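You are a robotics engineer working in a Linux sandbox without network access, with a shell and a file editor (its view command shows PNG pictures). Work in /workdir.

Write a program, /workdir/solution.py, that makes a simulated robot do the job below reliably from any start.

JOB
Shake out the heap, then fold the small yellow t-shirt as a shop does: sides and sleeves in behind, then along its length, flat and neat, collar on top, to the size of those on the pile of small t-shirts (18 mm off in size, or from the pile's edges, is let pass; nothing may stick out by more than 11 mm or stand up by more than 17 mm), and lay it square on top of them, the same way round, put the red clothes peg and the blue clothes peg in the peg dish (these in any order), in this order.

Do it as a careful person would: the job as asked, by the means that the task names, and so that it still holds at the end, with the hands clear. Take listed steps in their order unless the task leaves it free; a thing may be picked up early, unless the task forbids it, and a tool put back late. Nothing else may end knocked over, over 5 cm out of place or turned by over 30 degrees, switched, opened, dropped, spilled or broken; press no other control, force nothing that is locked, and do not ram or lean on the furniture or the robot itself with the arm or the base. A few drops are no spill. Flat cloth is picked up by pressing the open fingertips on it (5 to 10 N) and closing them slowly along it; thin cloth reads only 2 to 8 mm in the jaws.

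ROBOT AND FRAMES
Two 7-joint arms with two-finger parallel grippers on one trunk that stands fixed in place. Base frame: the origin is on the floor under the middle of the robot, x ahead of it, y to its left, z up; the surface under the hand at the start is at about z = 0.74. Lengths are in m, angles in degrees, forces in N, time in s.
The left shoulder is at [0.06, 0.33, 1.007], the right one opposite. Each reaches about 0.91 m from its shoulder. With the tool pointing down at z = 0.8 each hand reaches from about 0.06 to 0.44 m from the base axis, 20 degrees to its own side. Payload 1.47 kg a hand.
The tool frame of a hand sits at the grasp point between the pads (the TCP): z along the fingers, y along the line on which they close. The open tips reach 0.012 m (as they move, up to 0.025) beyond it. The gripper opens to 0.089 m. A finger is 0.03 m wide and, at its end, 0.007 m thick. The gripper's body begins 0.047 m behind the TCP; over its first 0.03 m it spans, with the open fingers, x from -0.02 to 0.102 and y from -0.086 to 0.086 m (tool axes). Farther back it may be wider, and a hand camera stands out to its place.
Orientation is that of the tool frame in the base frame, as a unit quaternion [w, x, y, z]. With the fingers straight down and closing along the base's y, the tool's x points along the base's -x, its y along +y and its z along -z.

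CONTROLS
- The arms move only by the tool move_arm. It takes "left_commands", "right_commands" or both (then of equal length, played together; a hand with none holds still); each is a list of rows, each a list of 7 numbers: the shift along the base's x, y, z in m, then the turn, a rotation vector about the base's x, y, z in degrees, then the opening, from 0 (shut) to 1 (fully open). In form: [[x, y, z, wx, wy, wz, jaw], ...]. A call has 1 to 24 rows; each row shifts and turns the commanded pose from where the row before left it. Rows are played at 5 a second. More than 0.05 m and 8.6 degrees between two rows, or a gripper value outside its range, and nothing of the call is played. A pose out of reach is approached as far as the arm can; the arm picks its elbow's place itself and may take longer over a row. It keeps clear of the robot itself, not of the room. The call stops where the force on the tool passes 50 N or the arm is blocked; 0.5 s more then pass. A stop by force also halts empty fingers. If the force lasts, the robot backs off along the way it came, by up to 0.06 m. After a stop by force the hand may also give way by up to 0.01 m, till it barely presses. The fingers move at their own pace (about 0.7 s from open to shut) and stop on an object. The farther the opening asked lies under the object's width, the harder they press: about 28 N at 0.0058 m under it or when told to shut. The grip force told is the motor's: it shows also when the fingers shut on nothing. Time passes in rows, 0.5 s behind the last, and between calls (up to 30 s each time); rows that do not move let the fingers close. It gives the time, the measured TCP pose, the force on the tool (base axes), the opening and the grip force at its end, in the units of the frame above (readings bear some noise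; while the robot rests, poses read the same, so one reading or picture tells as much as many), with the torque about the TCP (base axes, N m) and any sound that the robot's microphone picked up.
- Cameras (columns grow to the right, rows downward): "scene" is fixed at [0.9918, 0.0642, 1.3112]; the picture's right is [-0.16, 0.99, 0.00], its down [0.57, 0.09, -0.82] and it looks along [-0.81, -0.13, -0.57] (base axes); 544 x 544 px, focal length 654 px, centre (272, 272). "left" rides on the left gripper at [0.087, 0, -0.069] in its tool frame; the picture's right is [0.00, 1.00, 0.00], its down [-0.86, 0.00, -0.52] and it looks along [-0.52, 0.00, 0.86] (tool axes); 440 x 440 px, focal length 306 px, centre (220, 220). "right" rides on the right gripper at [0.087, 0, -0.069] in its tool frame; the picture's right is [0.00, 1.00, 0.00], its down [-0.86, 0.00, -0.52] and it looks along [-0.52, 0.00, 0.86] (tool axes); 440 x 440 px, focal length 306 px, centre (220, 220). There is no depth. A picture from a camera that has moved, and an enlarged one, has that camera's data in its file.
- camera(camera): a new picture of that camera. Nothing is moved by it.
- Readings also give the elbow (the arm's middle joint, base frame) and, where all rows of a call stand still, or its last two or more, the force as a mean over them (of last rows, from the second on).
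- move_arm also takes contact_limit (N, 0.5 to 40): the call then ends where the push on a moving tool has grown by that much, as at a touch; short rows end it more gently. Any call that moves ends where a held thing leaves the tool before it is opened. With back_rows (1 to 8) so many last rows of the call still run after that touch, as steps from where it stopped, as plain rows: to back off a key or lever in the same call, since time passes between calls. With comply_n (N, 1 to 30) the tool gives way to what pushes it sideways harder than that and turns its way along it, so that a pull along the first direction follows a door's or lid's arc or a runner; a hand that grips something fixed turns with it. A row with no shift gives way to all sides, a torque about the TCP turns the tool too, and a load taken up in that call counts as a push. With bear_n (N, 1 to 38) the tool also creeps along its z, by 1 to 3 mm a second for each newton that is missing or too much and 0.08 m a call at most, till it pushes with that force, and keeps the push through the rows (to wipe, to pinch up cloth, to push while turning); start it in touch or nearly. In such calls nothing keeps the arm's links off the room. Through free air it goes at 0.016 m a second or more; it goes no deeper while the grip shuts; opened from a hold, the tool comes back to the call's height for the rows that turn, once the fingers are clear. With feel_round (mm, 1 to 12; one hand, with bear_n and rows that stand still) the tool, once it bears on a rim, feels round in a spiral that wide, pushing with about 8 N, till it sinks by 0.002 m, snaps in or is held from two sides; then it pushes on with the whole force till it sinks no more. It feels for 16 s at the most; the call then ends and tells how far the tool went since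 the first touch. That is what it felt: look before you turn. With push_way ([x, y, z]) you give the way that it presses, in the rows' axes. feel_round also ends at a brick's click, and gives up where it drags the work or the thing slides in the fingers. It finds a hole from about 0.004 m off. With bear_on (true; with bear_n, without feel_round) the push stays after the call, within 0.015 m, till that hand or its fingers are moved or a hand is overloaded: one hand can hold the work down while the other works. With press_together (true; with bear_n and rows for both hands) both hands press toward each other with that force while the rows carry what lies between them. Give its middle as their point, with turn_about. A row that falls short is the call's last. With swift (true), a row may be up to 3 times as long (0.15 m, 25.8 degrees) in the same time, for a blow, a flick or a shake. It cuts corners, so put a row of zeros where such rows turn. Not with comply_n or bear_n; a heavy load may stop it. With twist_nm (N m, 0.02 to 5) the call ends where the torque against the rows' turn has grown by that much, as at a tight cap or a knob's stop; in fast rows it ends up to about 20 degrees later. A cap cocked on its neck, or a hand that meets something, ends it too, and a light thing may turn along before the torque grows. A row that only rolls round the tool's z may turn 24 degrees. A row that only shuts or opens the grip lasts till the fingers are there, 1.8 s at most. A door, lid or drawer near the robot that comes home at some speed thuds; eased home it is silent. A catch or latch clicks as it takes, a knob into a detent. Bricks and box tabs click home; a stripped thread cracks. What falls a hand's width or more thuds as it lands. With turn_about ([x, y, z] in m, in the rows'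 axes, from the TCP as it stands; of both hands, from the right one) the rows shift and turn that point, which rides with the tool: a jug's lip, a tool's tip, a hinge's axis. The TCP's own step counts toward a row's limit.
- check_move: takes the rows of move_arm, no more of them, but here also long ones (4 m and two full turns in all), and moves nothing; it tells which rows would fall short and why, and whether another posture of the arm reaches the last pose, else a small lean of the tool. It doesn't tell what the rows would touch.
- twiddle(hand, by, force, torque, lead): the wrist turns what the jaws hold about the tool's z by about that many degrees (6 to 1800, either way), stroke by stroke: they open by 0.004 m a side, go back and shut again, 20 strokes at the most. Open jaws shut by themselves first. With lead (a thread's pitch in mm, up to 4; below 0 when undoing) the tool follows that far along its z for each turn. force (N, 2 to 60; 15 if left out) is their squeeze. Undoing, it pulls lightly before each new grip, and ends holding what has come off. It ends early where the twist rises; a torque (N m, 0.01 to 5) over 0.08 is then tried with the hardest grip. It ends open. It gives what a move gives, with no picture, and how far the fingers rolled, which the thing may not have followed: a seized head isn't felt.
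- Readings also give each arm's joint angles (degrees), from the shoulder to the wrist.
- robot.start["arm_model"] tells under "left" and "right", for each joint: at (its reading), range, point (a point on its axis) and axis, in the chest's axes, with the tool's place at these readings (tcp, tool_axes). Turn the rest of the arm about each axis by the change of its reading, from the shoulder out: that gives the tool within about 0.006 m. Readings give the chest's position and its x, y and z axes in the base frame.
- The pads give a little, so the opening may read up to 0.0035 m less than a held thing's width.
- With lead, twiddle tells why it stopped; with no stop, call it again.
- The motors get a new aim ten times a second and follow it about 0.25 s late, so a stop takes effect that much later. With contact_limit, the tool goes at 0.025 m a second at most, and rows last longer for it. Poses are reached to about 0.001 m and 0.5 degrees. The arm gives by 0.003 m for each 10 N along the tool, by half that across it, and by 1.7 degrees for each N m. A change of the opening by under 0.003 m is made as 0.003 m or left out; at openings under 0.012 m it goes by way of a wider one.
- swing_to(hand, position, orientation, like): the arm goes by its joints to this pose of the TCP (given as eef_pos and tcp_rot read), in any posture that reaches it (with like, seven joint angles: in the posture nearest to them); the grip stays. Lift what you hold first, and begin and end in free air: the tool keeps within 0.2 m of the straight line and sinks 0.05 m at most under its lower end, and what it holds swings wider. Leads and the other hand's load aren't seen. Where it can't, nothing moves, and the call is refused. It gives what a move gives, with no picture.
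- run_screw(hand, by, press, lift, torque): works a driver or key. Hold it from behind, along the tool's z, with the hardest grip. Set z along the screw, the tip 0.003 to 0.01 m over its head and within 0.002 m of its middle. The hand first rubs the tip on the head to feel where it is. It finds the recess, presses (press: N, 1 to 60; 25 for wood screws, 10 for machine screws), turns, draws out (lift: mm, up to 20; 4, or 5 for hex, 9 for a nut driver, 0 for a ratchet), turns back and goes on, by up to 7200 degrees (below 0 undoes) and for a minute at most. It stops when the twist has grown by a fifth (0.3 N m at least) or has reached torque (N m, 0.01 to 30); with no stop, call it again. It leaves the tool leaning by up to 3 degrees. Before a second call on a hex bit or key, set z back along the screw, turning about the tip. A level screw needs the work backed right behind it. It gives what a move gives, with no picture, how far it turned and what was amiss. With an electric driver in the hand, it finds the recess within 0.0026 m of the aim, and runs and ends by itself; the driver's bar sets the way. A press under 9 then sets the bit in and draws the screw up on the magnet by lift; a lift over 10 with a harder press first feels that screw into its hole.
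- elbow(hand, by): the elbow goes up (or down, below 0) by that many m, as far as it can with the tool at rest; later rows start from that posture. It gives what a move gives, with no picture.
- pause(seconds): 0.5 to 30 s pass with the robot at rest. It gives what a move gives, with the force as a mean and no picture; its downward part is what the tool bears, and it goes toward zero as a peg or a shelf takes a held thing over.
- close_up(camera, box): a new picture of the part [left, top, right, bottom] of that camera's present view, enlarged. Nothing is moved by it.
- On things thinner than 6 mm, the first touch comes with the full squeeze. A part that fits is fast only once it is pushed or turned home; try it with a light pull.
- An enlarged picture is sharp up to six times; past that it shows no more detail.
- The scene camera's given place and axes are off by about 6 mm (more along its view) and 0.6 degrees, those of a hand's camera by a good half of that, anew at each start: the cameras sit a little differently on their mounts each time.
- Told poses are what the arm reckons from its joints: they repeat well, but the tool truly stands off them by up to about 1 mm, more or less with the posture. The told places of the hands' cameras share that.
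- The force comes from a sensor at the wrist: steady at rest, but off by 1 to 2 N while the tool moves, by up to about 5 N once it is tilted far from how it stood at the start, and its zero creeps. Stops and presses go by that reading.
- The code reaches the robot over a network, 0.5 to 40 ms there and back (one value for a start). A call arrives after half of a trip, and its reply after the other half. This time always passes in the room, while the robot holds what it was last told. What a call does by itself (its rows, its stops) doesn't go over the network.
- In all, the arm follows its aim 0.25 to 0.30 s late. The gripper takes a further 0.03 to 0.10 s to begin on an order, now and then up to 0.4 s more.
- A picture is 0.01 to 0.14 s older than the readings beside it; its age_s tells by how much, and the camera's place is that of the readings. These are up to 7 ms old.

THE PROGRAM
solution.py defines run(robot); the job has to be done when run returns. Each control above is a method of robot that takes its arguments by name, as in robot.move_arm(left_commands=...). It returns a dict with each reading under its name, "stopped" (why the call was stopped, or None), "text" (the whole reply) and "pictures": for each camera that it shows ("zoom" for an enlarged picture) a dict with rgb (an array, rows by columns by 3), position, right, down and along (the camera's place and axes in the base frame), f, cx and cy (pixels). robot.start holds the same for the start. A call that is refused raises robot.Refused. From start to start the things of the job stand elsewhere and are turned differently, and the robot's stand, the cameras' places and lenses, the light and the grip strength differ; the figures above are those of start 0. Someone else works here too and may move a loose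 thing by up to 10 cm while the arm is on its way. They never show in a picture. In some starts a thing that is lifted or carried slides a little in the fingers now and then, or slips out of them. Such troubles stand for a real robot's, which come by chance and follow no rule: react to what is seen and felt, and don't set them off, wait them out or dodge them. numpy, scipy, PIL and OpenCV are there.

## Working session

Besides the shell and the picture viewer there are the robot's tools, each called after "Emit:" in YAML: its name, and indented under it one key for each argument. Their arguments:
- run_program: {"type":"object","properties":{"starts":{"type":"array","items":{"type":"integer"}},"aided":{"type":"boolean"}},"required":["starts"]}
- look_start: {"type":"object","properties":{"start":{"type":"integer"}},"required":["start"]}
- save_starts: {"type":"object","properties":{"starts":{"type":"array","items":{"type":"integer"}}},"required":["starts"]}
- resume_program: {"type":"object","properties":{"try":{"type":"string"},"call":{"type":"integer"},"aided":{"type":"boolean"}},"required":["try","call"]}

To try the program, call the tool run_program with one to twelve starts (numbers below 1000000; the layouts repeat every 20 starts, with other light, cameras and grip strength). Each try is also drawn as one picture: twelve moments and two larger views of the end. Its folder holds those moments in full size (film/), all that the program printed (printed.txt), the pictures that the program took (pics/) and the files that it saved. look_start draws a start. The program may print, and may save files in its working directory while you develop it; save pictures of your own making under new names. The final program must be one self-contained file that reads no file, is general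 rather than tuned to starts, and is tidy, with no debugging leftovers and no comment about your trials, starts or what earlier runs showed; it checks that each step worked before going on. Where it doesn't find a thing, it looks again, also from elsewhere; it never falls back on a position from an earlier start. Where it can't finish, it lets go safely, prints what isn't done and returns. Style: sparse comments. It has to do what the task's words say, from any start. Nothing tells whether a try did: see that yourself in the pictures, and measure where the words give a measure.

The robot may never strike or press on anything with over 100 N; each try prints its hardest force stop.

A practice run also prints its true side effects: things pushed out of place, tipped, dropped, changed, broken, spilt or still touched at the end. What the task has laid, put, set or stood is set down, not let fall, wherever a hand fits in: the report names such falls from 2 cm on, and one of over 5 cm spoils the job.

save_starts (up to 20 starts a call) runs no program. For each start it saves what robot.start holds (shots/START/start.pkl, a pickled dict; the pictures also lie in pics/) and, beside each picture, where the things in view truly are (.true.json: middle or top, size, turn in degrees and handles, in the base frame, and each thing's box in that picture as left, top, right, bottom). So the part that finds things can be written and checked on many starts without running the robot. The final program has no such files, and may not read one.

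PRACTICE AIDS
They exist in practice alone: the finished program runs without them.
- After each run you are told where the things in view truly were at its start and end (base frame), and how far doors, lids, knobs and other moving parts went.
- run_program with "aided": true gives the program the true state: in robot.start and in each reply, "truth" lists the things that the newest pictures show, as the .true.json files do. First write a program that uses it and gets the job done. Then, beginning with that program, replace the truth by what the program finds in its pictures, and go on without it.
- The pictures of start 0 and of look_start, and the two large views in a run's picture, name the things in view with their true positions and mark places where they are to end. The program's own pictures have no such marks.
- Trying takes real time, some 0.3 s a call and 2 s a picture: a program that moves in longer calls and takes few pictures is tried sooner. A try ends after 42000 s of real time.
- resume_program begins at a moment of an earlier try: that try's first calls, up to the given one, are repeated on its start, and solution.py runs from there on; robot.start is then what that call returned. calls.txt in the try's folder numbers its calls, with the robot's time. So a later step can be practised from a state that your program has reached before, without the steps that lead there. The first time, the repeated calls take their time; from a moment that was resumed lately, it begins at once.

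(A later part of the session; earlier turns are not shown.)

```bash
cd /workdir; sed -n 341,700p w/job.py; cat w/dbg.py w/tail.py
```

```text
    def fold_side(self, side):
        """Folds one side in: the left hand takes the hem's corner and the right hand the sleeve."""
        for attempt in range(4):
            hem_out, sleeve_out = self.excess(side)
            say('side', side, self.origin, angle(self.axis), 'excess', hem_out, sleeve_out)
            if max(hem_out, sleeve_out) < 0.03 or attempt == 3:
                return max(hem_out, sleeve_out) < 0.03
            origin, u, v = self.origin, self.axis, side * leftof(self.axis)
            rim = self.shirt.edge
            along = (rim - origin) @ u
            grips = {}
            if hem_out >= 0.03:
                xy = rim[np.argmax(np.where(along < 0.08, rim @ (v - 0.7 * u), -9))] - 0.011 * v + 0.015 * u
                grips['left'] = self.stand('left', xy, angle(u) - (12 if side > 0 else 50), 44)
            if sleeve_out >= 0.03:
                xy = rim[np.argmax(np.where(along > 0.27, rim @ (v + 0.25 * u), -9))] - 0.014 * v - 0.008 * u
                grips['right'] = self.stand('right', xy, angle(u) + 12 * (side > 0))
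            # The first fold also draws the shirt over, so that the left hand gets to its other side.
            need = np.clip(1.1 * (span('left', origin - 0.16 * v) - 0.8), 0, 0.045) * (side > 0 and len(grips) == 2)
            if self.arms.pinch(grips, lift=0.015):
                paths = {}
                for hand, (nib, rot) in grips.items():
                    along, out = (nib[:2] - origin) @ u, (nib[:2] - origin) @ v
                    pull = next((p for p in np.linspace(need, 0, 6) if self.arms.room.hand_gap(nib + [*p * v, 0.03], rot) > 0.004), 0)
                    start, end = out + pull - 0.004, pull + 2 * self.crease(along) - out + SLACK[hand][side]
                    say('  fold', hand, along, out, pull, end)
                    paths[hand] = [at(origin + along * u + (start + (end - start) * share) * v,
                                      z + rise * (start - end) + (nib[2] - TABLE) * (share < 0.3)) for share, z, rise in ARC]
                self.lay_over(paths, 0.035, -v)
            self.home()
            self.align(-side, *((WAIST, self.half) if side > 0 else (SIDE, self.crease(SIDE))))
            self.extent()

    def pinch_end(self, middle, u, base=0., fold=False):
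        """Takes an end of the folded shirt with both hands and tells where; u leads from that end into the cloth."""
        v = leftof(u) * np.sign(u[0])
        grips = {}
        for hand, side in zip(HANDS, (1, -1)):
            back = self.shirt.flank(middle, leftof(u), 1, side * np.sign(u[0]) * np.linspace(HOLD - 0.012, HOLD + 0.012, 5))
            if np.median(back) < 0.05:
                return None
            grips[hand] = middle + side * HOLD * v + ((0.003 if fold else 0.012) - np.median(back)) * u
        poses = {h: (at(grips[h], base), reaching(h, at(grips[h], base + 0.03), rot, 0.625))
                 for h, rot in outward(grips['left'], v).items()}
        if self.arms.pinch(poses, lift=0.015, toward=u * fold):
            self.arms.grip.update(outward(grips['left'], v))
            return grips

    def fold_length(self):
        """Lays the hem over onto the collar."""
        for attempt in range(4):
            sides = [self.shirt.flank(self.origin, self.axis, side, SIDE) for side in (1, -1)]
            self.align(1, SIDE, np.mean(sides, 0))
            length = self.extent()
            origin, u = self.origin, self.axis
            say('strip', origin, angle(u), length, np.sum(sides, 0))
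            if length < 0.33 or attempt == 3:
                return length < 0.33
            fold = length - self.size[0]
            grips = self.pinch_end(origin + 0.1 * u, u)
            if grips:
                back = next((b for b in np.arange(0.025, 0.16, 0.005)
                             if span('left', grips['left'] + (2 * fold - 0.027 - b) * u) < 0.8), 0.16)
                say('  back', back, fold)
                paths = {}
                for hand, xy in grips.items():
                    hem = (xy - origin) @ u - 0.012
                    start, end = hem + 0.032 - back, 2 * fold - hem - 0.015 - back
                    paths[hand] = [at(xy + (start + (end - start) * share - hem - 0.012) * u, z + 0.008 + 1.1 * rise * (end - start))
                                   for share, z, rise in ARC]
                self.lay_over(paths, 0.04, u)
            self.home()

    def fold(self):
        """Folds the flat shirt; gives the result's middle, axis, length and width."""
        if self.fold_side(1):
            self.align(1, SIDE, self.crease(SIDE))
            if self.fold_side(-1) and self.fold_length():
                return self.packet(self.shirt.centre, angle(self.axis))

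    # Stacking

    def slide(self, middle, goal, turn):
        """Presses the open fingertips of both hands on the folded shirt, and moves and turns it on the table."""
        arms = self.arms

        def stop(hand, share, z):
            v = way(76 + turn * (share - 0.5)) * (1 if hand == 'left' else -1)
            nib = at(middle + share * (goal - middle) + 0.066 * v, z)
            return nib, reaching(hand, nib + 0.02 * UP, facing(angle(v)), 0.628)

        if not arms.travel({h: (*stop(h, 0, 0.07), 1.) for h in HANDS}):
            return
        arms.move({h: [stop(h, 0, z) for z in (0.04, 0.02, 0.008, 0.002)] for h in HANDS})
        low = {h: arms.nib(h)[2] - TABLE - np.clip((PRESS - arms.force(h)[2]) * 0.0012, -0.003, 0.005) for h in HANDS}
        arms.move({h: [stop(h, share, low[h]) for share in (0, 0, *np.linspace(0.1, 1, 10))] for h in HANDS}, bear_n=PRESS)
        arms.move({h: [(arms.nib(h) + z * UP,) for z in (0.02, 0.065)] for h in HANDS})

    def turn_round(self, packet, goal, wanted):
        """Turns the folded shirt clockwise until its axis points the wanted way, and brings it to a place."""
        for attempt in range(4):
            middle, u = packet[:2]
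            turn = (wanted - angle(u) - 40) % 360 - 320
            if abs(turn) < 10 + 2 * attempt and norm(goal - middle) < 0.02:
                break
            steps = max(1, np.ceil(-turn / 88))
            place_next = np.array([goal[0], middle[1] + (goal[1] - middle[1]) / steps])
            self.slide(middle, place_next, turn / steps)
            self.park(['left'])
            packet = self.packet(place_next, angle(u) + turn / steps)
        return packet

    def plan_push(self, goal, wanted):
        """The push on an edge of the pile that takes it nearest to a place and axis: its lean and its stops."""
        shift, turn = goal - self.pile, wrap(wanted - angle(self.pile_axis))
        shares, plans = np.linspace(0, 1, 5), []
        for quarter, skew in product(range(4), range(-24, 25, 6)):
            normal, depth, spin = angle(self.pile_axis) + 90 * quarter, self.size[quarter % 2] / 2, turn
            for _ in range(2):
                far = max(0.003, shift @ way(normal + skew + spin / 2))
                spin = np.clip(turn, -4 - 200 * far, 4 + 200 * far)
            middles = self.pile + far * (shares * way(normal + skew + spin * shares / 2)).T
            aside = -depth * np.tan(np.radians(skew)) - 0.0064 * np.radians(spin) / max(far, 0.05)
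            stops = [(m - depth * way(a) + aside * leftof(way(a)), a) for m, a in zip(middles, normal + spin * shares)]
            options = [(16, 0)] * bool(abs(wrap(normal - azimuth('right', stops[0][0]))) < 110) + BACKWARD
            tilts = next((t for t in options if all(0.16 < stretch('right', *pusher(*s, *t)[:2]) < 0.614 for s in stops[::4])), None)
            if tilts:
                cost = norm(goal - middles[-1]) + 0.0015 * abs(turn - spin) + 0.0001 * abs(skew) + 0.0004 * beyond(abs(tilts[1]), -tilts[0])
                plans.append((cost, tilts, stops, middles[-1], spin))
        return min(plans, key=lambda plan: plan[0])[1:]

    def push_pile(self, goal, wanted):
        arms = self.arms
        tilts, stops, expected, spin = self.plan_push(goal, wanted)
        say('push', tilts, stops[0], 'to', expected, angle(self.pile_axis) + spin)
        for clear in (0.02, 0.045):
            (start, rot, jaw), (end, _, _) = (pusher(xy - clear * way(a), a, *tilts) for xy, a in stops[::4])
            if not arms.travel({'right': (start + 0.1 * UP, rot, jaw)}):
                break
            arms.move({'right': [(start + 0.045 * UP, rot)]})
            if arms.move({'right': [(start, rot)]}, 0.02, contact_limit=6):
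                self.pile_home = self.pile_home or (self.pile, angle(self.pile_axis))
                arms.move({'right': [pusher(*stop, *tilts) for stop in stops] + [(end + 0.003 * UP,), (end + 0.1 * UP,)]}, 0.025)
                self.pile, self.pile_axis = expected, way(angle(self.pile_axis) + spin)
                break
        self.find_pile(around(self.pile, 0.2))

    def restore_pile(self):
        """Pushes the pile back to where it stood."""
        if not self.pile_home:
            return
        goal, wanted = self.pile_home
        self.park(['left'])
        self.find_pile(around(self.pile, 0.2))
        for attempt in range(6):
            off = norm(goal - self.pile)
            if max(off, 0.002 * abs(wanted - angle(self.pile_axis))) < 0.007 + 0.003 * attempt:
                break
            self.push_pile(goal + (off > 0.07) * np.array([-0.006, 0.025]), wanted)
        if norm(goal - self.pile) > 0.04:
            raise Unfinished('the pile is not back in its place')
        self.pile_home = None

    def lay_on_pile(self, packet, base, aim):
        """Lifts the folded shirt by its fold and lays it on the pile, collar end first; tells whether it was held."""
        arms = self.arms
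        middle, u, length, _ = packet
        grips = self.pinch_end(middle, u, base, fold=True)
        if not grips:
            return True
        centre, reach = np.mean(list(grips.values()), 0), (grips['left'] - grips['right']) / 2
        drop, ahead = length - 0.012, self.pile_axis

        def both(stops, step=0.045):
            return arms.carry({h: [at(xy + side * reach, z) for xy, z in stops] for h, side in zip(HANDS, (1, -1))}, step)

        high, top = PILE + drop + 0.02, aim + (length / 2 + 0.016) * ahead
        held = both([(centre + 0.02 * u, base + 0.05), (centre + 0.045 * u, base + 0.14), (centre + 0.06 * u, high)])
        if held:
            reach = norm(reach) * leftof(ahead)
            arms.grip.update(outward(aim - 0.1 * ahead + reach, reach))
            lay = (0.02, drop - 0.005), (0.45 * drop, 0.7 * drop), (0.85 * drop, 0.33 * drop), (drop, 0.035), (drop + 0.012, 0.016)
            held = both([(top + share * (centre + 0.06 * u - top), high) for share in (0.12, 0.03, 0)]) \
                and both([(top - back * ahead, PILE + z) for back, z in lay], 0.035)
        if held:
            arms.release(HANDS, -ahead)
        for hand in [] if held else arms.holding(HANDS):
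            self.park([h for h in HANDS if h != hand])
            self.trail(hand)
        return held

    def misfit(self):
        """How far the four edges of the shirt lie beyond those of the pile: near, right, far and left."""
        spots = (self.shirt.edge - self.pile) @ np.array([self.pile_axis, leftof(self.pile_axis)]).T
        return np.r_[-np.percentile(spots, 3, 0), np.percentile(spots, 97, 0)] - np.tile(self.size / 2, 2)

    def stack(self, packet):
        """Brings the pile within reach of both hands and lays the shirt on it; gives the worst edge's error."""
        self.find_pile(around(self.pile, 0.2))
        berth, beside = self.berth()
        packet = self.turn_round(packet, *beside)
        for _ in range(6):
            if self.strain(self.pile, self.pile_axis) < 0.008 and self.pile[0] > self.edge + 0.08:
                break
            self.push_pile(*berth)
        packet, base, shift, worst = self.packet(packet[0], angle(packet[1])), 0., np.zeros(2), np.inf
        for attempt in range(4):
            if not self.lay_on_pile(packet, base, self.pile + shift):
                return np.inf
            self.park(['left'])
            seen = self.packet(self.pile, angle(self.pile_axis), PILE)
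            if norm(seen[0] - self.pile) > 0.1:
                packet = self.packet(seen[0], angle(packet[1]))
                continue
            packet, base, edges = seen, PILE, self.misfit()
            frame = np.array([self.pile_axis, leftof(self.pile_axis)])
            self.load = frame @ (packet[0] - self.pile), wrap(angle(packet[1]) - angle(self.pile_axis))
            off, worst = (edges[2:] - edges[:2]) / 2, np.abs(edges).max()
            say('RESULT', edges, off, self.load, packet[2:])
            if worst < 0.011 + 0.002 * attempt or np.abs(off).max() < 0.006 and abs(self.load[1]) < 4:
                break
            shift = shift - np.clip(off, -0.015, 0.015) @ frame * 0.7
        return worst

    def do_shirt(self):
        state = 'heap'
        for tries_left in (2, 1, 0):
            self.flatten(state)
            packet, worst = self.fold(), np.inf
            if packet and np.abs(packet[2:] - self.size).max() < (0.022 if tries_left else 0.06):
                worst = self.stack(packet)
            if worst < 0.02 or not tries_left:
                break
            self.load = state = None
            for miss in range(5):
                self.home()
                state = self.shake_out(self.shirt.tip(way(60 + 30 * miss)), 0.02)
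                if state:
                    break
            self.restore_pile()
            self.home()
            state = state or 'heap'
        if worst >= 0.02:
            raise Unfinished('the t-shirt does not lie neatly folded on the pile')

    # Pegs

    def peg_grip(self, view, colour, xy, heading):
        """The place and opening at which the fingers fit beside a peg."""
        others = [b.mask for kind in ('red', 'blue', 'teal') if kind != colour for b in view.things(kind, 0.0003, 0.02)]
        room, u = Room({0.03: np.max(others + [np.zeros(GN, 'u1')], 0)}), way(heading)

        def cost(along, across, width):
            tips = corners(xy + along * u + across * leftof(u), u, 0.03, width + 0.016)
            tips = np.vstack([tips, (tips + tips[::-1]) / 2])
            return 3 * beyond(0.006 - room.gap([at(p, 0) for p in tips])) + 0.4 * abs(along) + abs(across) - width / 2
        along, across, width = cheapest(cost, (0, 0.008, -0.008), np.linspace(-0.006, 0.006, 7), (0.045, 0.039, 0.033))
        return xy + along * u + across * leftof(u), width, along

    def put_peg(self, colour, side):
        arms = self.arms
        beside = np.array([self.edge + 0.2, self.base[1] + 0.33])

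        def pick(kind, least, most):
            return lambda view: min((b for b in view.things(kind, least, most) if b.centre[1] > self.base[1] - 0.1
                                     and b.centre[0] > self.edge), key=lambda b: norm(b.centre - beside), default=None)

        find_peg, find_dish = pick(colour, 0.0004, 0.003), pick('teal', 0.005, 0.02)
        middle, lying = beside + [0.04, 0], beside - [0.1, 0]
        for attempt in range(7):
            middle, u, length, width = self.find('the peg dish', find_dish, [middle] + around(beside, 0.2), 0.027, 0.3).frame(0)
            u = u if length > width else way(natural('right', middle, angle(u) + 90))
            peg = find_peg(View(self.view.pic, 0.012))
            if peg and np.abs([u, leftof(u)] @ (peg.centre - middle)).max() < 0.035:
                return
            if attempt == 6:
                raise Unfinished(f'the {colour} peg is not in the dish')
            peg = self.find(f'the {colour} peg', find_peg, [peg.centre if peg else lying] + around(beside, 0.2), 0.008, 0.24)
            lying, heading = peg.centre, natural('right', peg.centre, angle(peg.long_axis()))
            rot = facing(heading, PEG_LEAN)
            xy, opening, along = self.peg_grip(self.view, colour, lying, heading)
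            if not arms.travel({'right': (at(xy, 0.06), rot, opening / FULL)}):
                continue
            close = find_peg(self.look(0.008))
            if close is None or norm(close.centre - lying) > 0.015:
                continue
            xy = xy + (close.centre - lying) / 2
            say('peg', colour, lying, close.centre, xy, heading, opening, 'dish', middle, angle(u))
            arms.move({'right': [(at(xy, 0.03), rot)]})
            arms.move({'right': [(at(xy, 0.001), rot)]}, 0.01, contact_limit=4)
            low = arms.nib('right')[2] - TABLE
            if low < 0.009:
                arms.play({'right': [[0, 0, 0.0015, 0, 0, 0, 0.33], [0, 0, 0, 0, 0, 0, 0.1], [0, 0, 0, 0, 0, 0, 0.1]]})
            arms.move({'right': [(at(xy, 0.043), rot)]}, 0.025)
            grip = arms.now['right_width']
            if low > 0.009 or not 0.0095 < grip < 0.026:
                arms.move({'right': [(at(xy, low + 0.008), rot), (at(xy, low + 0.008), rot, 0.4), (at(xy, 0.07), rot)]})
                continue
            goal, turned = middle + side * 0.012 * leftof(u) + along * u, facing(*stance('right', middle, angle(u), PEG_LEAN))
            if arms.move({'right': [(at(goal, 0.043), turned)]}, 0.035) and arms.there('right', at(goal, 0.043)):
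                arms.move({'right': [(at(goal, low + 0.001), turned)]}, 0.01, contact_limit=3)
                if arms.nib('right')[2] - TABLE > low + 0.019:
                    arms.move({'right': [(at(goal, 0.043), turned), (at(xy, 0.043), rot), (at(xy, low + 0.003), rot)]}, 0.03)
            arms.play({'right': [[0, 0, z, 0, 0, 0, (grip + 0.008) / FULL] for z in (0, 0, 0.004, 0.015, 0.03)]})

    def do_pegs(self):
        self.rest['left'], self.gaze = (np.array([0.68, 0.27, 1.22]), facing(0, 45), 1.), 45
        self.park(['left'])
        self.put_peg('red', -1)
        self.put_peg('blue', 1)


def run(robot):
    job = Job(robot)
    undone = []
    for step in (job.survey, job.do_shirt, job.restore_pile, job.do_pegs, job.park):
        try:
            step()
        except (Unfinished, robot.Refused) as trouble:
            undone.append(str(trouble))
            job.let_go()
            if step == job.survey:
                break
    print('Not done: ' + '; '.join(undone) if undone else 'Done.')
import sys, time, traceback, signal
np.set_printoptions(precision=3, suppress=True, linewidth=250)
LOG = open('log.txt', 'w'); T0 = time.time(); TRUTH = {}
def say(*a): print(*[round(float(x), 4) if isinstance(x, (float, np.floating)) else x for x in a], file=LOG, flush=True)
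def _dog(*a): raise SystemExit('watchdog')
try: signal.signal(signal.SIGVTALRM, _dog); signal.setitimer(signal.ITIMER_VIRTUAL, 600, 5)
except Exception as e: say('no watchdog', e)
class Spy:
    def __init__(s, robot): s.robot = robot; s.start = robot.start; s.Refused = robot.Refused; s.n = 0; s.note(robot.start); s.old = None
    def note(s, r):
        for t in r.get('truth') or []:
            if 'centre' in t:
                if 'yellow' not in t['name'] and (t['name'] not in TRUTH or norm(np.subtract(t['centre'], TRUTH[t['name']]['centre'])) > 0.003): say('   thing', t['name'], t['centre'], t.get('yaw'), t.get('tilt'))
                TRUTH[t['name']] = t
    def __getattr__(s, name):
        def call(**k):
            if time.time() - T0 > LIMIT and name == 'camera' and not getattr(s, 'late', 0): s.late = 1; raise Unfinished('real time')
            r = getattr(s.robot, name)(**k); s.n += 1
            f = sys._getframe(1); names = []
            while f and f.f_code.co_name != 'run': names.append(f.f_code.co_name); f = f.f_back
            tag = '.'.join(n for n in names[::-1] if n not in ('play', 'move', 'flatten', 'fold'))
            if name == 'camera':
                say(f'#{s.n} look', k['camera'], tag)
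                for t in r.get('truth') or []:
                    if 'yellow' in t['name']: say('   truth', {k: v for k, v in t.items() if k not in ('name', 'box')})
                s.note(r); return r
            if name == 'check_move': return r
            hs = [h for h in HANDS if h + '_commands' in k or k.get('hand') == h]
            say(f"#{s.n} [{r['time_s']:.1f}s/{time.time()-T0:.0f}] {tag or 'run'}", *[f"{h[0]}:{np.array(r[h+'_eef_pos'])} F{np.array(r[h+'_force'])} w{r[h+'_width']} J{np.round(r[h+'_joint angles']).astype(int)}" for h in hs])
            for l in r['text'].split('\n'):
                key = l.split(':')[0]
                if l and not (key.startswith(('left_', 'right_', 'chest', 'time_s', 'truth', 'stops so far', 'hardest')) or 'allow a turn' in key): say('     >', l[:260])
            return r
        return call
LIMIT = 9000
_run = run
def run(robot):
    spy = Spy(robot); jobs = []; init = Job.__init__
    Job.__init__ = lambda s, r: (init(s, r), jobs.append(s))[0]
    try: _run(spy)
    except Exception: say(traceback.format_exc())
    try:
        j = jobs[0]; spy.late = 1
        if j.load:
            for dy in (-0.06, 0.06): j.peek(j.pile + [-0.02, dy], 0.04, 0.36)
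    except Exception: say(traceback.format_exc())
```

```bash
cd /workdir; ls runs | tail -30; ls runs/*022*402* runs/022* 2>/dev/null | head -30; cat w/lay.py | head -60; cat w/fake.py
```

```text
020_start214
020_start215
020_start216
020_start217
020_start218
020_start219
021_start300
021_start302
021_start303
021_start305
021_start306
021_start307
021_start309
021_start312
021_start313
021_start314
021_start316
021_start317
022_start400
022_start401
022_start402
022_start403
022_start405
022_start407
022_start408
022_start410
022_start411
022_start413
022_start414
022_start417
runs/022_start400:
calls.txt
film.png
log.txt
printed.txt
solution.py

runs/022_start401:
calls.txt
film.png
log.txt
printed.txt
solution.py

runs/022_start402:
calls.txt
film.png
log.txt
printed.txt
solution.py

runs/022_start402:
calls.txt
film.png
log.txt
printed.txt
solution.py

runs/022_start403:
calls.txt
import glob, re, numpy as np
LAY={}
for d in sorted(glob.glob('/workdir/runs/019_*')+glob.glob('/workdir/runs/020_*')):
    n=int(d.split('start')[1])%20; t=open(d+'/log.txt').read()
    LAY[n]=eval(t.split('ALL ')[1].split('\n')[0]); LAY[n]['dir']=d; LAY[n]['edge']=float(re.search(r'^edge (\S+)',t,re.M).group(1))
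def rect(t):
    c=np.array(t['centre'][:2]); a=np.radians(t['yaw']); u=np.array([np.cos(a),np.sin(a)]); v=np.array([-u[1],u[0]])
    return np.array([c+i*u*t['size'][0]/2+j*v*t['size'][1]/2 for i,j in ((1,1),(1,-1),(-1,-1),(-1,1))])
if __name__=='__main__':
    for n,L in LAY.items():
        f=lambda k:(np.round(L[k]['centre'][:2],2).tolist(),L[k].get('yaw')) if k in L else None
        print(n,'edge',L['edge'],'heap',f('small yellow t-shirt')[0],'pile',f('small folded green t-shirt'),'dish',f('peg dish'),'hamper',f('small linen hamper'),[k for k in L if not re.search('t-shirt|peg|hamper|patch|dir|edge',k)])
SH = {'poly': None, 'on': False}
def flat_poly(o, u, k=1.):
    h = [(0, .1725), (.27, .1725), (.262, .215), (.345, .23), (.43, .16), (.46, .06)]
    return np.array([o + k * a * u + b * leftof(u) for a, b in h + [(a, -b) for a, b in h[::-1]]])
def rect(c, u, L, W):
    SH['rect'] = np.array(c), u, L, W
    SH['poly'] = corners(c, u, L, W)
real_shirt = View.shirt
def fake_shirt(self):
    if SH['poly'] is None: return real_shirt(self)
    if SH['on']: return next(iter(View(self.pic, 0.035).things('green', 0.01)), None)
    m = cv2.fillPoly(np.zeros(GN, 'u1'), [cell(SH['poly']).round().astype('i4')], 1) & self.seen
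    return next(iter(blobs(m, 0.004)), None)
View.shirt = fake_shirt
real_motif = View.motif
View.motif = lambda s: real_motif(s) & (SH['poly'] is None)
real_holding = Arms.holding
Arms.holding = lambda s, hs: list(hs) if SH['poly'] is not None else real_holding(s, hs)
real_release = Arms.release
def fake_release(s, hands, away=np.zeros(2)):
    f = sys._getframe(1)
    if f.f_code.co_name == 'lay_over': f = f.f_back
    L = f.f_locals; name = f.f_code.co_name
    mid = np.mean([s.nib(h)[:2] for h in hands], 0)
    if SH['poly'] is None: pass
    elif name == 'trail':
        SH['poly'] = np.array([mid + a * LINE + b * leftof(LINE) for a, b in ((-.01, 0), (.1, .06), (.4, .08), (.48, 0), (.4, -.08), (.1, -.06))])
    elif name == 'spread':
        if L['drag'][0] > 0: SH['poly'] = flat_poly(mid - 0.29 * L['drag'], L['drag'], 0.93)
        else: SH['poly'] = flat_poly(mid + 0.01 * L['drag'], -L['drag'])
    elif name == 'fold_side':
        P = SH['poly'] - L['origin']; a, b = P @ L['u'], P @ L['v']
        SH['poly'] = L['origin'] + a[:, None] * L['u'] + (np.minimum(b, L['self'].crease(a)) + L['pull'])[:, None] * L['v']
    elif name == 'fold_length':
        rect(L['origin'] + (L['fold'] - L['back'] + 0.115) * L['u'], L['u'], 0.23, 0.205)
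    elif name == 'lay_on_pile':
        SH['on'] = True
    real_release(s, hands, away)
Arms.release = fake_release
real_slide = Job.slide
def slide(s, middle, goal, turn):
    real_slide(s, middle, goal, turn)
    c, u, L, W = SH['rect']; rect(goal, way(angle(u) + turn), L, W)
Job.slide = slide
real_survey = Job.survey
def survey(s):
    real_survey(s); a = s.arms; c = s.shirt.centre
    if not OFFLINE:
        for k in range(3):
            xy, out = s.shirt.inside(s.shirt.flap(), 0.023 + 0.008 * k)
            if a.pinch({'right': s.stand('right', xy, natural('right', xy, angle(out)))}, 0.045): break
        a.carry({'right': [at(xy, 0.2)]}, 0.1); a.grip['right'] = facing(-40)
        a.carry({'right': [at([0.5, -0.5], 0.62), at([0.2, -1.1], 0.6)]}, 0.1)
        a.play({'right': [[0, 0, 0, 0, 0, 0, 1]] * 4})
    SH['poly'] = np.array([c + 0.1 * way(t) for t in range(0, 360, 30)])
    s.home()
Job.survey = survey
OFFLINE = 'mock' in sys.modules or 'mock3' in sys.argv[0]
```

```bash
cd /workdir; grep -v '^#' runs/022_start402/log.txt | cut -c1-330 | head -120; cat runs/022_start402/printed.txt
```

```text
   thing red clothes peg [0.264, 0.023, 0.745] -83.0 0
   thing blue clothes peg [0.327, 0.051, 0.745] -86.0 0
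   thing peg dish [0.474, 0.031, 0.754] -93.0 0
   thing small folded green t-shirt [0.421, -0.639, 0.771] -100.0 0
   thing small folded blue t-shirt [0.418, -0.654, 0.75] -102.0 0
   truth {'centre': [0.437, -0.296, 0.776], 'corners': [[0.551, -0.357, 0.742], [0.413, -0.201, 0.747], [0.329, -0.227, 0.75], [0.456, -0.409, 0.749]], 'top_z': 0.872, 'own_corners': [[0.354, -0.287, 0.742], [0.445, -0.27, 0.742], [0.455, -0.398, 0.741], [0.38, -0.223, 0.741]], 'lies_open': 0.17, 'neck': [0.533, -0.36, 0.742]}
   thing small linen hamper [0.7, 0.077, 0.785] -84.0 0
   truth {'centre': [0.437, -0.296, 0.776], 'corners': [[0.551, -0.357, 0.742], [0.413, -0.201, 0.747], [0.329, -0.227, 0.75], [0.456, -0.409, 0.749]], 'top_z': 0.872, 'own_corners': [[0.354, -0.287, 0.742], [0.445, -0.27, 0.742], [0.455, -0.398, 0.741], [0.38, -0.223, 0.741]], 'lies_open': 0.17, 'neck': [0.533, -0.36, 0.742]}
   truth {'centre': [0.437, -0.296, 0.776], 'corners': [[0.551, -0.357, 0.742], [0.413, -0.201, 0.747], [0.329, -0.227, 0.75], [0.456, -0.409, 0.749]], 'top_z': 0.872, 'own_corners': [[0.354, -0.287, 0.742], [0.445, -0.27, 0.742], [0.455, -0.398, 0.741], [0.38, -0.223, 0.741]], 'lies_open': 0.17, 'neck': [0.533, -0.36, 0.742]}
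   truth {'centre': [0.437, -0.296, 0.776], 'corners': [[0.551, -0.357, 0.742], [0.413, -0.201, 0.747], [0.329, -0.227, 0.75], [0.456, -0.409, 0.749]], 'top_z': 0.872, 'own_corners': [[0.354, -0.287, 0.742], [0.445, -0.27, 0.742], [0.455, -0.398, 0.741], [0.38, -0.223, 0.741]], 'lies_open': 0.17, 'neck': [0.533, -0.36, 0.742]}
     > right hand out of reach, approached as far as the arm can: row 1
   truth {'centre': [0.437, -0.296, 0.776], 'corners': [[0.551, -0.357, 0.742], [0.413, -0.201, 0.747], [0.329, -0.227, 0.75], [0.456, -0.409, 0.749]], 'top_z': 0.872, 'own_corners': [[0.354, -0.287, 0.742], [0.445, -0.27, 0.742], [0.455, -0.398, 0.741], [0.38, -0.223, 0.741]], 'lies_open': 0.17, 'neck': [0.533, -0.36, 0.742]}
   thing red patch lead [0.556, -0.85, 0.743] None None
pile [ 0.418 -0.64 ] -10.4198 [0.228 0.202]
survey [ 0.437 -0.299] 0.206 [ 0.385 -0.26 ] -6.0
     > right hand out of reach, approached as far as the arm can: row 1
   truth {'centre': [0.437, -0.296, 0.776], 'corners': [[0.551, -0.357, 0.742], [0.413, -0.201, 0.747], [0.329, -0.227, 0.75], [0.456, -0.409, 0.749]], 'top_z': 0.872, 'own_corners': [[0.354, -0.287, 0.742], [0.445, -0.27, 0.742], [0.455, -0.398, 0.741], [0.38, -0.223, 0.741]], 'lies_open': 0.17, 'neck': [0.533, -0.36, 0.742]}
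STATE heap hem None flat None face_up None area 0.0311
  stand right [ 0.46  -0.388] 0.0 0 0
   truth {'centre': [0.632, -0.251, 0.757], 'corners': [[0.813, -0.308, 0.747], [0.418, -0.078, 0.747], [0.416, -0.084, 0.745], [0.745, -0.417, 0.742]], 'top_z': 0.788, 'own_corners': [[0.751, -0.413, 0.751], [0.715, -0.264, 0.777], [0.424, -0.084, 0.741], [0.791, -0.405, 0.743]], 'lies_open': 0.3, 'neck': [0.585, -0.254, 0.742]
STATE line hem None flat None face_up None area 0.0553
  stand left [ 0.426 -0.086] 0.0 0 0
  stand right [ 0.793 -0.398] 0.0 0 0
gap 0.522 0.5822 travel 0.33 False [ 0.   -0.06]
   truth {'centre': [0.585, -0.341, 0.747], 'corners': [[0.735, -0.593, 0.758], [0.646, -0.083, 0.749], [0.346, -0.196, 0.743], [0.399, -0.524, 0.751]], 'top_z': 0.773, 'own_corners': [[0.402, -0.523, 0.742], [0.346, -0.196, 0.743], [0.618, -0.081, 0.747], [0.728, -0.587, 0.753]], 'lies_open': 0.69, 'neck': [0.585, -0.353, 0.746
flat [ 0.36  -0.363] -5.2941 area 0.1298 len 0.3607 half 0.1746 askew -0.1171 sleeves 0.2584
STATE spread hem [array([ 0.346, -0.196]), array([ 0.392, -0.526])] flat False face_up False area 0.1298
  stand left [ 0.359 -0.207] 0.0 0 0
  stand right [ 0.4   -0.511] 0.014 0 0
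gap 0.3268 2.3319 travel 0.38 True [0. 0.]
   truth {'centre': [0.617, -0.304, 0.745], 'corners': [[0.806, -0.133, 0.758], [0.399, -0.099, 0.751], [0.36, -0.44, 0.745], [0.747, -0.518, 0.747]], 'top_z': 0.778, 'own_corners': [[0.368, -0.44, 0.741], [0.399, -0.099, 0.751], [0.746, -0.129, 0.747], [0.709, -0.465, 0.742]], 'lies_open': 0.89, 'neck': [0.831, -0.335, 0.742]}
flat [ 0.379 -0.267] -9.1186 area 0.167 len 0.4668 half 0.177 askew 0.0026 sleeves 0.2042
STATE laid hem [array([ 0.398, -0.1  ]), array([ 0.356, -0.438])] flat True face_up False area 0.167
side 1 [ 0.379 -0.267] -9.1186 excess 0.0814 0.1149
  stand left [ 0.415 -0.111] 0.0 0 0
  stand right [ 0.784 -0.131] 0.0 0 0
  fold left 0.0111 0.1598 0.0113 0.0456
  fold right 0.3784 0.1992 0.0113 0.0462
   truth {'centre': [0.614, -0.318, 0.746], 'corners': [[0.84, -0.23, 0.744], [0.385, -0.169, 0.742], [0.358, -0.421, 0.742], [0.739, -0.516, 0.748]], 'top_z': 0.777, 'own_corners': [[0.367, -0.425, 0.742], [0.382, -0.237, 0.76], [0.722, -0.273, 0.762], [0.707, -0.46, 0.742]], 'lies_open': 0.7, 'neck': [0.833, -0.322, 0.742]}
side 1 [ 0.374 -0.248] -10.8772 excess 0.0007 0.0077
side -1 [ 0.373 -0.252] -8.9402 excess 0.0804 0.1148
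  stand left [ 0.377 -0.415] 0.0 0 0
  stand right [ 0.734 -0.503] 0.0 0 0
  fold left 0.0291 0.1609 0.0 0.05
  fold right 0.3961 0.1917 0.0 0.0531
   truth {'centre': [0.609, -0.302, 0.748], 'corners': [[0.833, -0.253, 0.745], [0.379, -0.177, 0.742], [0.349, -0.32, 0.752], [0.793, -0.431, 0.75]], 'top_z': 0.781, 'own_corners': [[0.398, -0.276, 0.781], [0.375, -0.246, 0.76], [0.713, -0.292, 0.762], [0.727, -0.393, 0.754]], 'lies_open': 0.48, 'neck': [0.821, -0.345, 0.742]}
side -1 [ 0.364 -0.259] -10.6155 excess -0.0124 -0.0026
strip [ 0.365 -0.249] -11.8156 0.4761 [0.161 0.165 0.171 0.176 0.18  0.183 0.187 0.187 0.191 0.192 0.194 0.194 0.193 0.195 0.192 0.195 0.194 0.198 0.198 0.2  ]
  back 0.16 0.2479
     > the left forearm leant on something, up to 23 N
     > stopped in row 7 (left hand): the arm was blocked (forearm on something outside); the commanded pose is now the measured one
     > the left forearm leant on something, up to 52 N
     > stopped in row 3 (left hand): the arm was blocked (forearm on something outside); the commanded pose is now the measured one
     > the left forearm leant on something, up to 12 N
     > left hand out of reach, approached as far as the arm can: row 1
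     > the left forearm leant on something, up to 13 N
     > right hand out of reach, approached as far as the arm can: row 1
   truth {'centre': [0.58, -0.298, 0.753], 'corners': [[0.724, -0.251, 0.745], [0.499, -0.188, 0.754], [0.46, -0.364, 0.76], [0.706, -0.39, 0.751]], 'top_z': 0.787, 'own_corners': [[0.705, -0.32, 0.742], [0.716, -0.287, 0.742], [0.574, -0.266, 0.76], [0.586, -0.367, 0.749]], 'lies_open': 0.26, 'neck': [0.679, -0.318, 0.742]}
strip [ 0.473 -0.273] -12.268 0.2542 [-2.    -2.    -2.    -2.     0.161  0.199  0.196  0.194  0.194  0.196  0.197  0.197  0.201  0.198  0.198  0.156  0.152  0.131 -2.    -2.   ]
   truth {'centre': [0.58, -0.298, 0.753], 'corners': [[0.724, -0.251, 0.745], [0.499, -0.188, 0.754], [0.46, -0.364, 0.76], [0.706, -0.39, 0.751]], 'top_z': 0.787, 'own_corners': [[0.705, -0.32, 0.742], [0.716, -0.287, 0.742], [0.574, -0.266, 0.76], [0.586, -0.367, 0.749]], 'lies_open': 0.26, 'neck': [0.679, -0.318, 0.742]}
packet [ 0.595 -0.299] -12.2086 0.2472 0.1909
     > right hand out of reach, approached as far as the arm can: row 1
   truth {'centre': [0.58, -0.298, 0.753], 'corners': [[0.724, -0.251, 0.745], [0.499, -0.188, 0.754], [0.46, -0.364, 0.76], [0.706, -0.39, 0.751]], 'top_z': 0.787, 'own_corners': [[0.705, -0.32, 0.742], [0.716, -0.287, 0.742], [0.574, -0.266, 0.76], [0.586, -0.367, 0.749]], 'lies_open': 0.26, 'neck': [0.679, -0.318, 0.742]}
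pile [ 0.418 -0.64 ] -10.3765 [0.228 0.203]
berth [ 0.411 -0.5  ] 10 [ 0.5  -0.24] 10 0.0053
   truth {'centre': [0.505, -0.261, 0.753], 'corners': [[0.583, -0.39, 0.749], [0.591, -0.155, 0.753], [0.416, -0.161, 0.76], [0.438, -0.402, 0.75]], 'top_z': 0.785, 'own_corners': [[0.513, -0.386, 0.742], [0.544, -0.389, 0.741], [0.536, -0.249, 0.759], [0.441, -0.281, 0.749]], 'lies_open': 0.25, 'neck': [0.506, -0.36, 0.742]}
packet [ 0.507 -0.276] -88.7875 0.2455 0.1902
     > right hand out of reach, approached as far as the arm can: row 1
   truth {'centre': [0.515, -0.235, 0.752], 'corners': [[0.629, -0.31, 0.765], [0.597, -0.129, 0.76], [0.365, -0.19, 0.747], [0.4, -0.335, 0.751]], 'top_z': 0.785, 'own_corners': [[0.393, -0.268, 0.742], [0.396, -0.298, 0.741], [0.532, -0.263, 0.759], [0.484, -0.177, 0.75]], 'lies_open': 0.26, 'neck': [0.418, -0.254, 0.742]}
packet [ 0.499 -0.241] -168.0508 0.2445 0.1906
push (0, 0) (array([ 0.415, -0.743]), np.float64(79.62351579566906)) to [ 0.418 -0.5  ] 10.0
     > right hand out of reach, approached as far as the arm can: row 1
     > right hand out of reach, approached as far as the arm can: row 1
   truth {'centre': [0.515, -0.235, 0.752], 'corners': [[0.629, -0.31, 0.765], [0.597, -0.129, 0.76], [0.365, -0.19, 0.747], [0.4, -0.335, 0.751]], 'top_z': 0.785, 'own_corners': [[0.393, -0.268, 0.742], [0.396, -0.298, 0.741], [0.532, -0.263, 0.759], [0.484, -0.177, 0.75]], 'lies_open': 0.26, 'neck': [0.418, -0.254, 0.742]}
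   thing small folded green t-shirt [0.417, -0.495, 0.771] -77.0 0
   thing small folded blue t-shirt [0.419, -0.494, 0.75] -80.0 0
pile [ 0.414 -0.496] 11.8595 [0.228 0.203]
     > right hand out of reach, approached as far as the arm can: row 1
   truth {'centre': [0.515, -0.235, 0.752], 'corners': [[0.629, -0.31, 0.765], [0.597, -0.129, 0.76], [0.365, -0.19, 0.747], [0.4, -0.335, 0.751]], 'top_z': 0.785, 'own_corners': [[0.393, -0.268, 0.742], [0.396, -0.298, 0.741], [0.532, -0.263, 0.759], [0.484, -0.177, 0.75]], 'lies_open': 0.26, 'neck': [0.418, -0.254, 0.742]}
packet [ 0.499 -0.241] -167.9205 0.2445 0.1905
     > left hand out of reach, approached as far as the arm can: row 4 (row 4: the arm would meet the other arm; short by 0.02 m and 0.0 degrees)
   truth {'centre': [0.407, -0.496, 0.797], 'corners': [[0.528, -0.574, 0.793], [0.496, -0.37, 0.79], [0.29, -0.431, 0.795], [0.321, -0.611, 0.8]], 'top_z': 0.819, 'own_corners': [[0.517, -0.403, 0.791], [0.537, -0.539, 0.803], [0.425, -0.539, 0.795], [0.435, -0.419, 0.797]], 'lies_open': 0.26, 'neck': [0.522, -0.486, 0.797]}
packet [ 0.413 -0.499] 12.8339 0.2471 0.1994
RESULT [0.013 0.002 0.006 0.004] [-0.004  0.001] (array([-0.001, -0.002]), np.float64(0.974367390266309)) (np.float64(0.24708134887558109), np.float64(0.19941793181492468))
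   truth {'centre': [0.407, -0.496, 0.797], 'corners': [[0.528, -0.574, 0.793], [0.496, -0.37, 0.79], [0.29, -0.431, 0.795], [0.321, -0.611, 0.8]], 'top_z': 0.819, 'own_corners': [[0.517, -0.403, 0.791], [0.537, -0.539, 0.803], [0.425, -0.539, 0.795], [0.435, -0.419, 0.797]], 'lies_open': 0.26, 'neck': [0.522, -0.486, 0.797]}
packet [ 0.413 -0.499] 12.8423 0.2474 0.1994
pile [ 0.414 -0.496] 11.8679 [0.228 0.203]
push (16, 0) (array([ 0.413, -0.393]), np.float64(281.86793677333105)) to [ 0.415 -0.615] -10.3765
     > right hand out of reach, approached as far as the arm can: row 1
   truth {'centre': [0.404, -0.605, 0.797], 'corners': [[0.539, -0.531, 0.789], [0.327, -0.495, 0.796], [0.276, -0.671, 0.8], [0.479, -0.728, 0.793]], 'top_z': 0.819, 'own_corners': [[0.544, -0.569, 0.791], [0.502, -0.7, 0.802], [0.401, -0.652, 0.795], [0.463, -0.548, 0.797]], 'lies_open': 0.26, 'neck': [0.512, -0.646, 0.797]}
   thing small folded green t-shirt [0.413, -0.608, 0.771] -103.0 0
   thing small folded blue t-shirt [0.411, -0.617, 0.75] -105.0 0
packet [ 0.408 -0.612] -12.9764 0.2467 0.1998
pile [ 0.41 -0.61] -13.9507 [0.228 0.203]
push (16, 0) (array([ 0.382, -0.498]), np.float64(256.04926341180607)) to [ 0.416 -0.641] -10.3765
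   truth {'centre': [0.403, -0.632, 0.797], 'corners': [[0.538, -0.558, 0.789], [0.327, -0.521, 0.796], [0.274, -0.696, 0.8], [0.477, -0.755, 0.792]], 'top_z': 0.819, 'own_corners': [[0.542, -0.597, 0.791], [0.5, -0.727, 0.802], [0.399, -0.678, 0.795], [0.462, -0.575, 0.797]], 'lies_open': 0.26, 'neck': [0.51, -0.673, 0.797]}
   thing small folded green t-shirt [0.412, -0.635, 0.771] -104.0 0
   thing small folded blue t-shirt [0.409, -0.643, 0.75] -105.0 0
packet [ 0.406 -0.638] -13.3975 0.246 0.2002
pile [ 0.408 -0.636] -14.3719 [0.228 0.203]
   truth {'centre': [0.403, -0.632, 0.797], 'corners': [[0.538, -0.558, 0.789], [0.327, -0.521, 0.796], [0.274, -0.696, 0.8], [0.477, -0.755, 0.792]], 'top_z': 0.819, 'own_corners': [[0.542, -0.597, 0.791], [0.5, -0.727, 0.802], [0.399, -0.678, 0.795], [0.462, -0.575, 0.797]], 'lies_open': 0.26, 'neck': [0.51, -0.673, 0.797]}
   truth {'centre': [0.403, -0.632, 0.797], 'corners': [[0.538, -0.558, 0.789], [0.327, -0.521, 0.796], [0.274, -0.696, 0.8], [0.477, -0.755, 0.792]], 'top_z': 0.819, 'own_corners': [[0.542, -0.597, 0.791], [0.5, -0.727, 0.802], [0.399, -0.678, 0.795], [0.462, -0.575, 0.797]], 'lies_open': 0.26, 'neck': [0.51, -0.673, 0.797]}
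     > right hand out of reach, approached as far as the arm can: row 1
   truth {'centre': [0.403, -0.632, 0.797], 'corners': [[0.538, -0.558, 0.789], [0.327, -0.521, 0.796], [0.274, -0.696, 0.8], [0.477, -0.755, 0.792]], 'top_z': 0.819, 'own_corners': [[0.542, -0.597, 0.791], [0.5, -0.727, 0.802], [0.399, -0.678, 0.795], [0.462, -0.575, 0.797]], 'lies_open': 0.26, 'neck': [0.51, -0.673, 0.797]}
   truth {'centre': [0.403, -0.632, 0.797], 'corners': [[0.538, -0.558, 0.789], [0.327, -0.521, 0.796], [0.274, -0.696, 0.8], [0.477, -0.755, 0.792]], 'top_z': 0.819, 'own_corners': [[0.542, -0.597, 0.791], [0.5, -0.727, 0.802], [0.399, -0.678, 0.795], [0.462, -0.575, 0.797]], 'lies_open': 0.26, 'neck': [0.51, -0.673, 0.797]}
   truth {'centre': [0.403, -0.632, 0.797], 'corners': [[0.538, -0.558, 0.789], [0.327, -0.521, 0.796], [0.274, -0.696, 0.8], [0.477, -0.755, 0.792]], 'top_z': 0.819, 'own_corners': [[0.542, -0.597, 0.791], [0.5, -0.727, 0.802], [0.399, -0.678, 0.795], [0.462, -0.575, 0.797]], 'lies_open': 0.26, 'neck': [0.51, -0.673, 0.797]}
peg red [0.262 0.026] [0.263 0.026] [0.263 0.026] 98.2439 0.045 dish [0.472 0.031] -3.1925
     > stopped in row 3 (right hand): the force on the tool changed by as much as was asked; the commanded pose now lies on the row's line, as far along as the tool got
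     > stopped in row 4 (right hand): the force on the tool changed by as much as was asked; the commanded pose now lies on the row's line, as far along as the tool got
   truth {'centre': [0.403, -0.632, 0.797], 'corners': [[0.538, -0.558, 0.789], [0.327, -0.521, 0.796], [0.274, -0.696, 0.8], [0.477, -0.755, 0.792]], 'top_z': 0.819, 'own_corners': [[0.542, -0.597, 0.791], [0.5, -0.727, 0.802], [0.399, -0.678, 0.795], [0.462, -0.575, 0.797]], 'lies_open': 0.26, 'neck': [0.51, -0.673, 0.797]}
   thing red clothes peg [0.468, 0.019, 0.749] 176.0 0
   truth {'centre': [0.403, -0.632, 0.797], 'corners': [[0.538, -0.558, 0.789], [0.327, -0.521, 0.796], [0.274, -0.696, 0.8], [0.477, -0.755, 0.792]], 'top_z': 0.819, 'own_corners': [[0.542, -0.597, 0.791], [0.5, -0.727, 0.802], [0.399, -0.678, 0.795], [0.462, -0.575, 0.797]], 'lies_open': 0.26, 'neck': [0.51, -0.673, 0.797]}
   truth {'centre': [0.403, -0.632, 0.797], 'corners': [[0.538, -0.558, 0.789], [0.327, -0.521, 0.796], [0.274, -0.696, 0.8], [0.477, -0.755, 0.792]], 'top_z': 0.819, 'own_corners': [[0.542, -0.597, 0.791], [0.5, -0.727, 0.802], [0.399, -0.678, 0.795], [0.462, -0.575, 0.797]], 'lies_open': 0.26, 'neck': [0.51, -0.673, 0.797]}
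   truth {'centre': [0.403, -0.632, 0.797], 'corners': [[0.538, -0.558, 0.789], [0.327, -0.521, 0.796], [0.274, -0.696, 0.8], [0.477, -0.755, 0.792]], 'top_z': 0.819, 'own_corners': [[0.542, -0.597, 0.791], [0.5, -0.727, 0.802], [0.399, -0.678, 0.795], [0.462, -0.575, 0.797]], 'lies_open': 0.26, 'neck': [0.51, -0.673, 0.797]}
     > right hand out of reach, approached as far as the arm can: row 1
   truth {'centre': [0.403, -0.632, 0.797], 'corners': [[0.538, -0.558, 0.789], [0.327, -0.521, 0.796], [0.274, -0.696, 0.8], [0.477, -0.755, 0.792]], 'top_z': 0.819, 'own_corners': [[0.542, -0.597, 0.791], [0.5, -0.727, 0.802], [0.399, -0.678, 0.795], [0.462, -0.575, 0.797]], 'lies_open': 0.26, 'neck': [0.51, -0.673, 0.797]}
peg blue [0.325 0.053] [0.326 0.053] [0.326 0.053] 95.3473 0.045 dish [0.472 0.032] -3.0841
     > stopped in row 3 (right hand): the force on the tool changed by as much as was asked; the commanded pose now lies on the row's line, as far along as the tool got
     > stopped in row 9 (right hand): the held thing left the tool; the commanded pose is now the measured one
     > right hand out of reach, approached as far as the arm can: row 1
Done.
```

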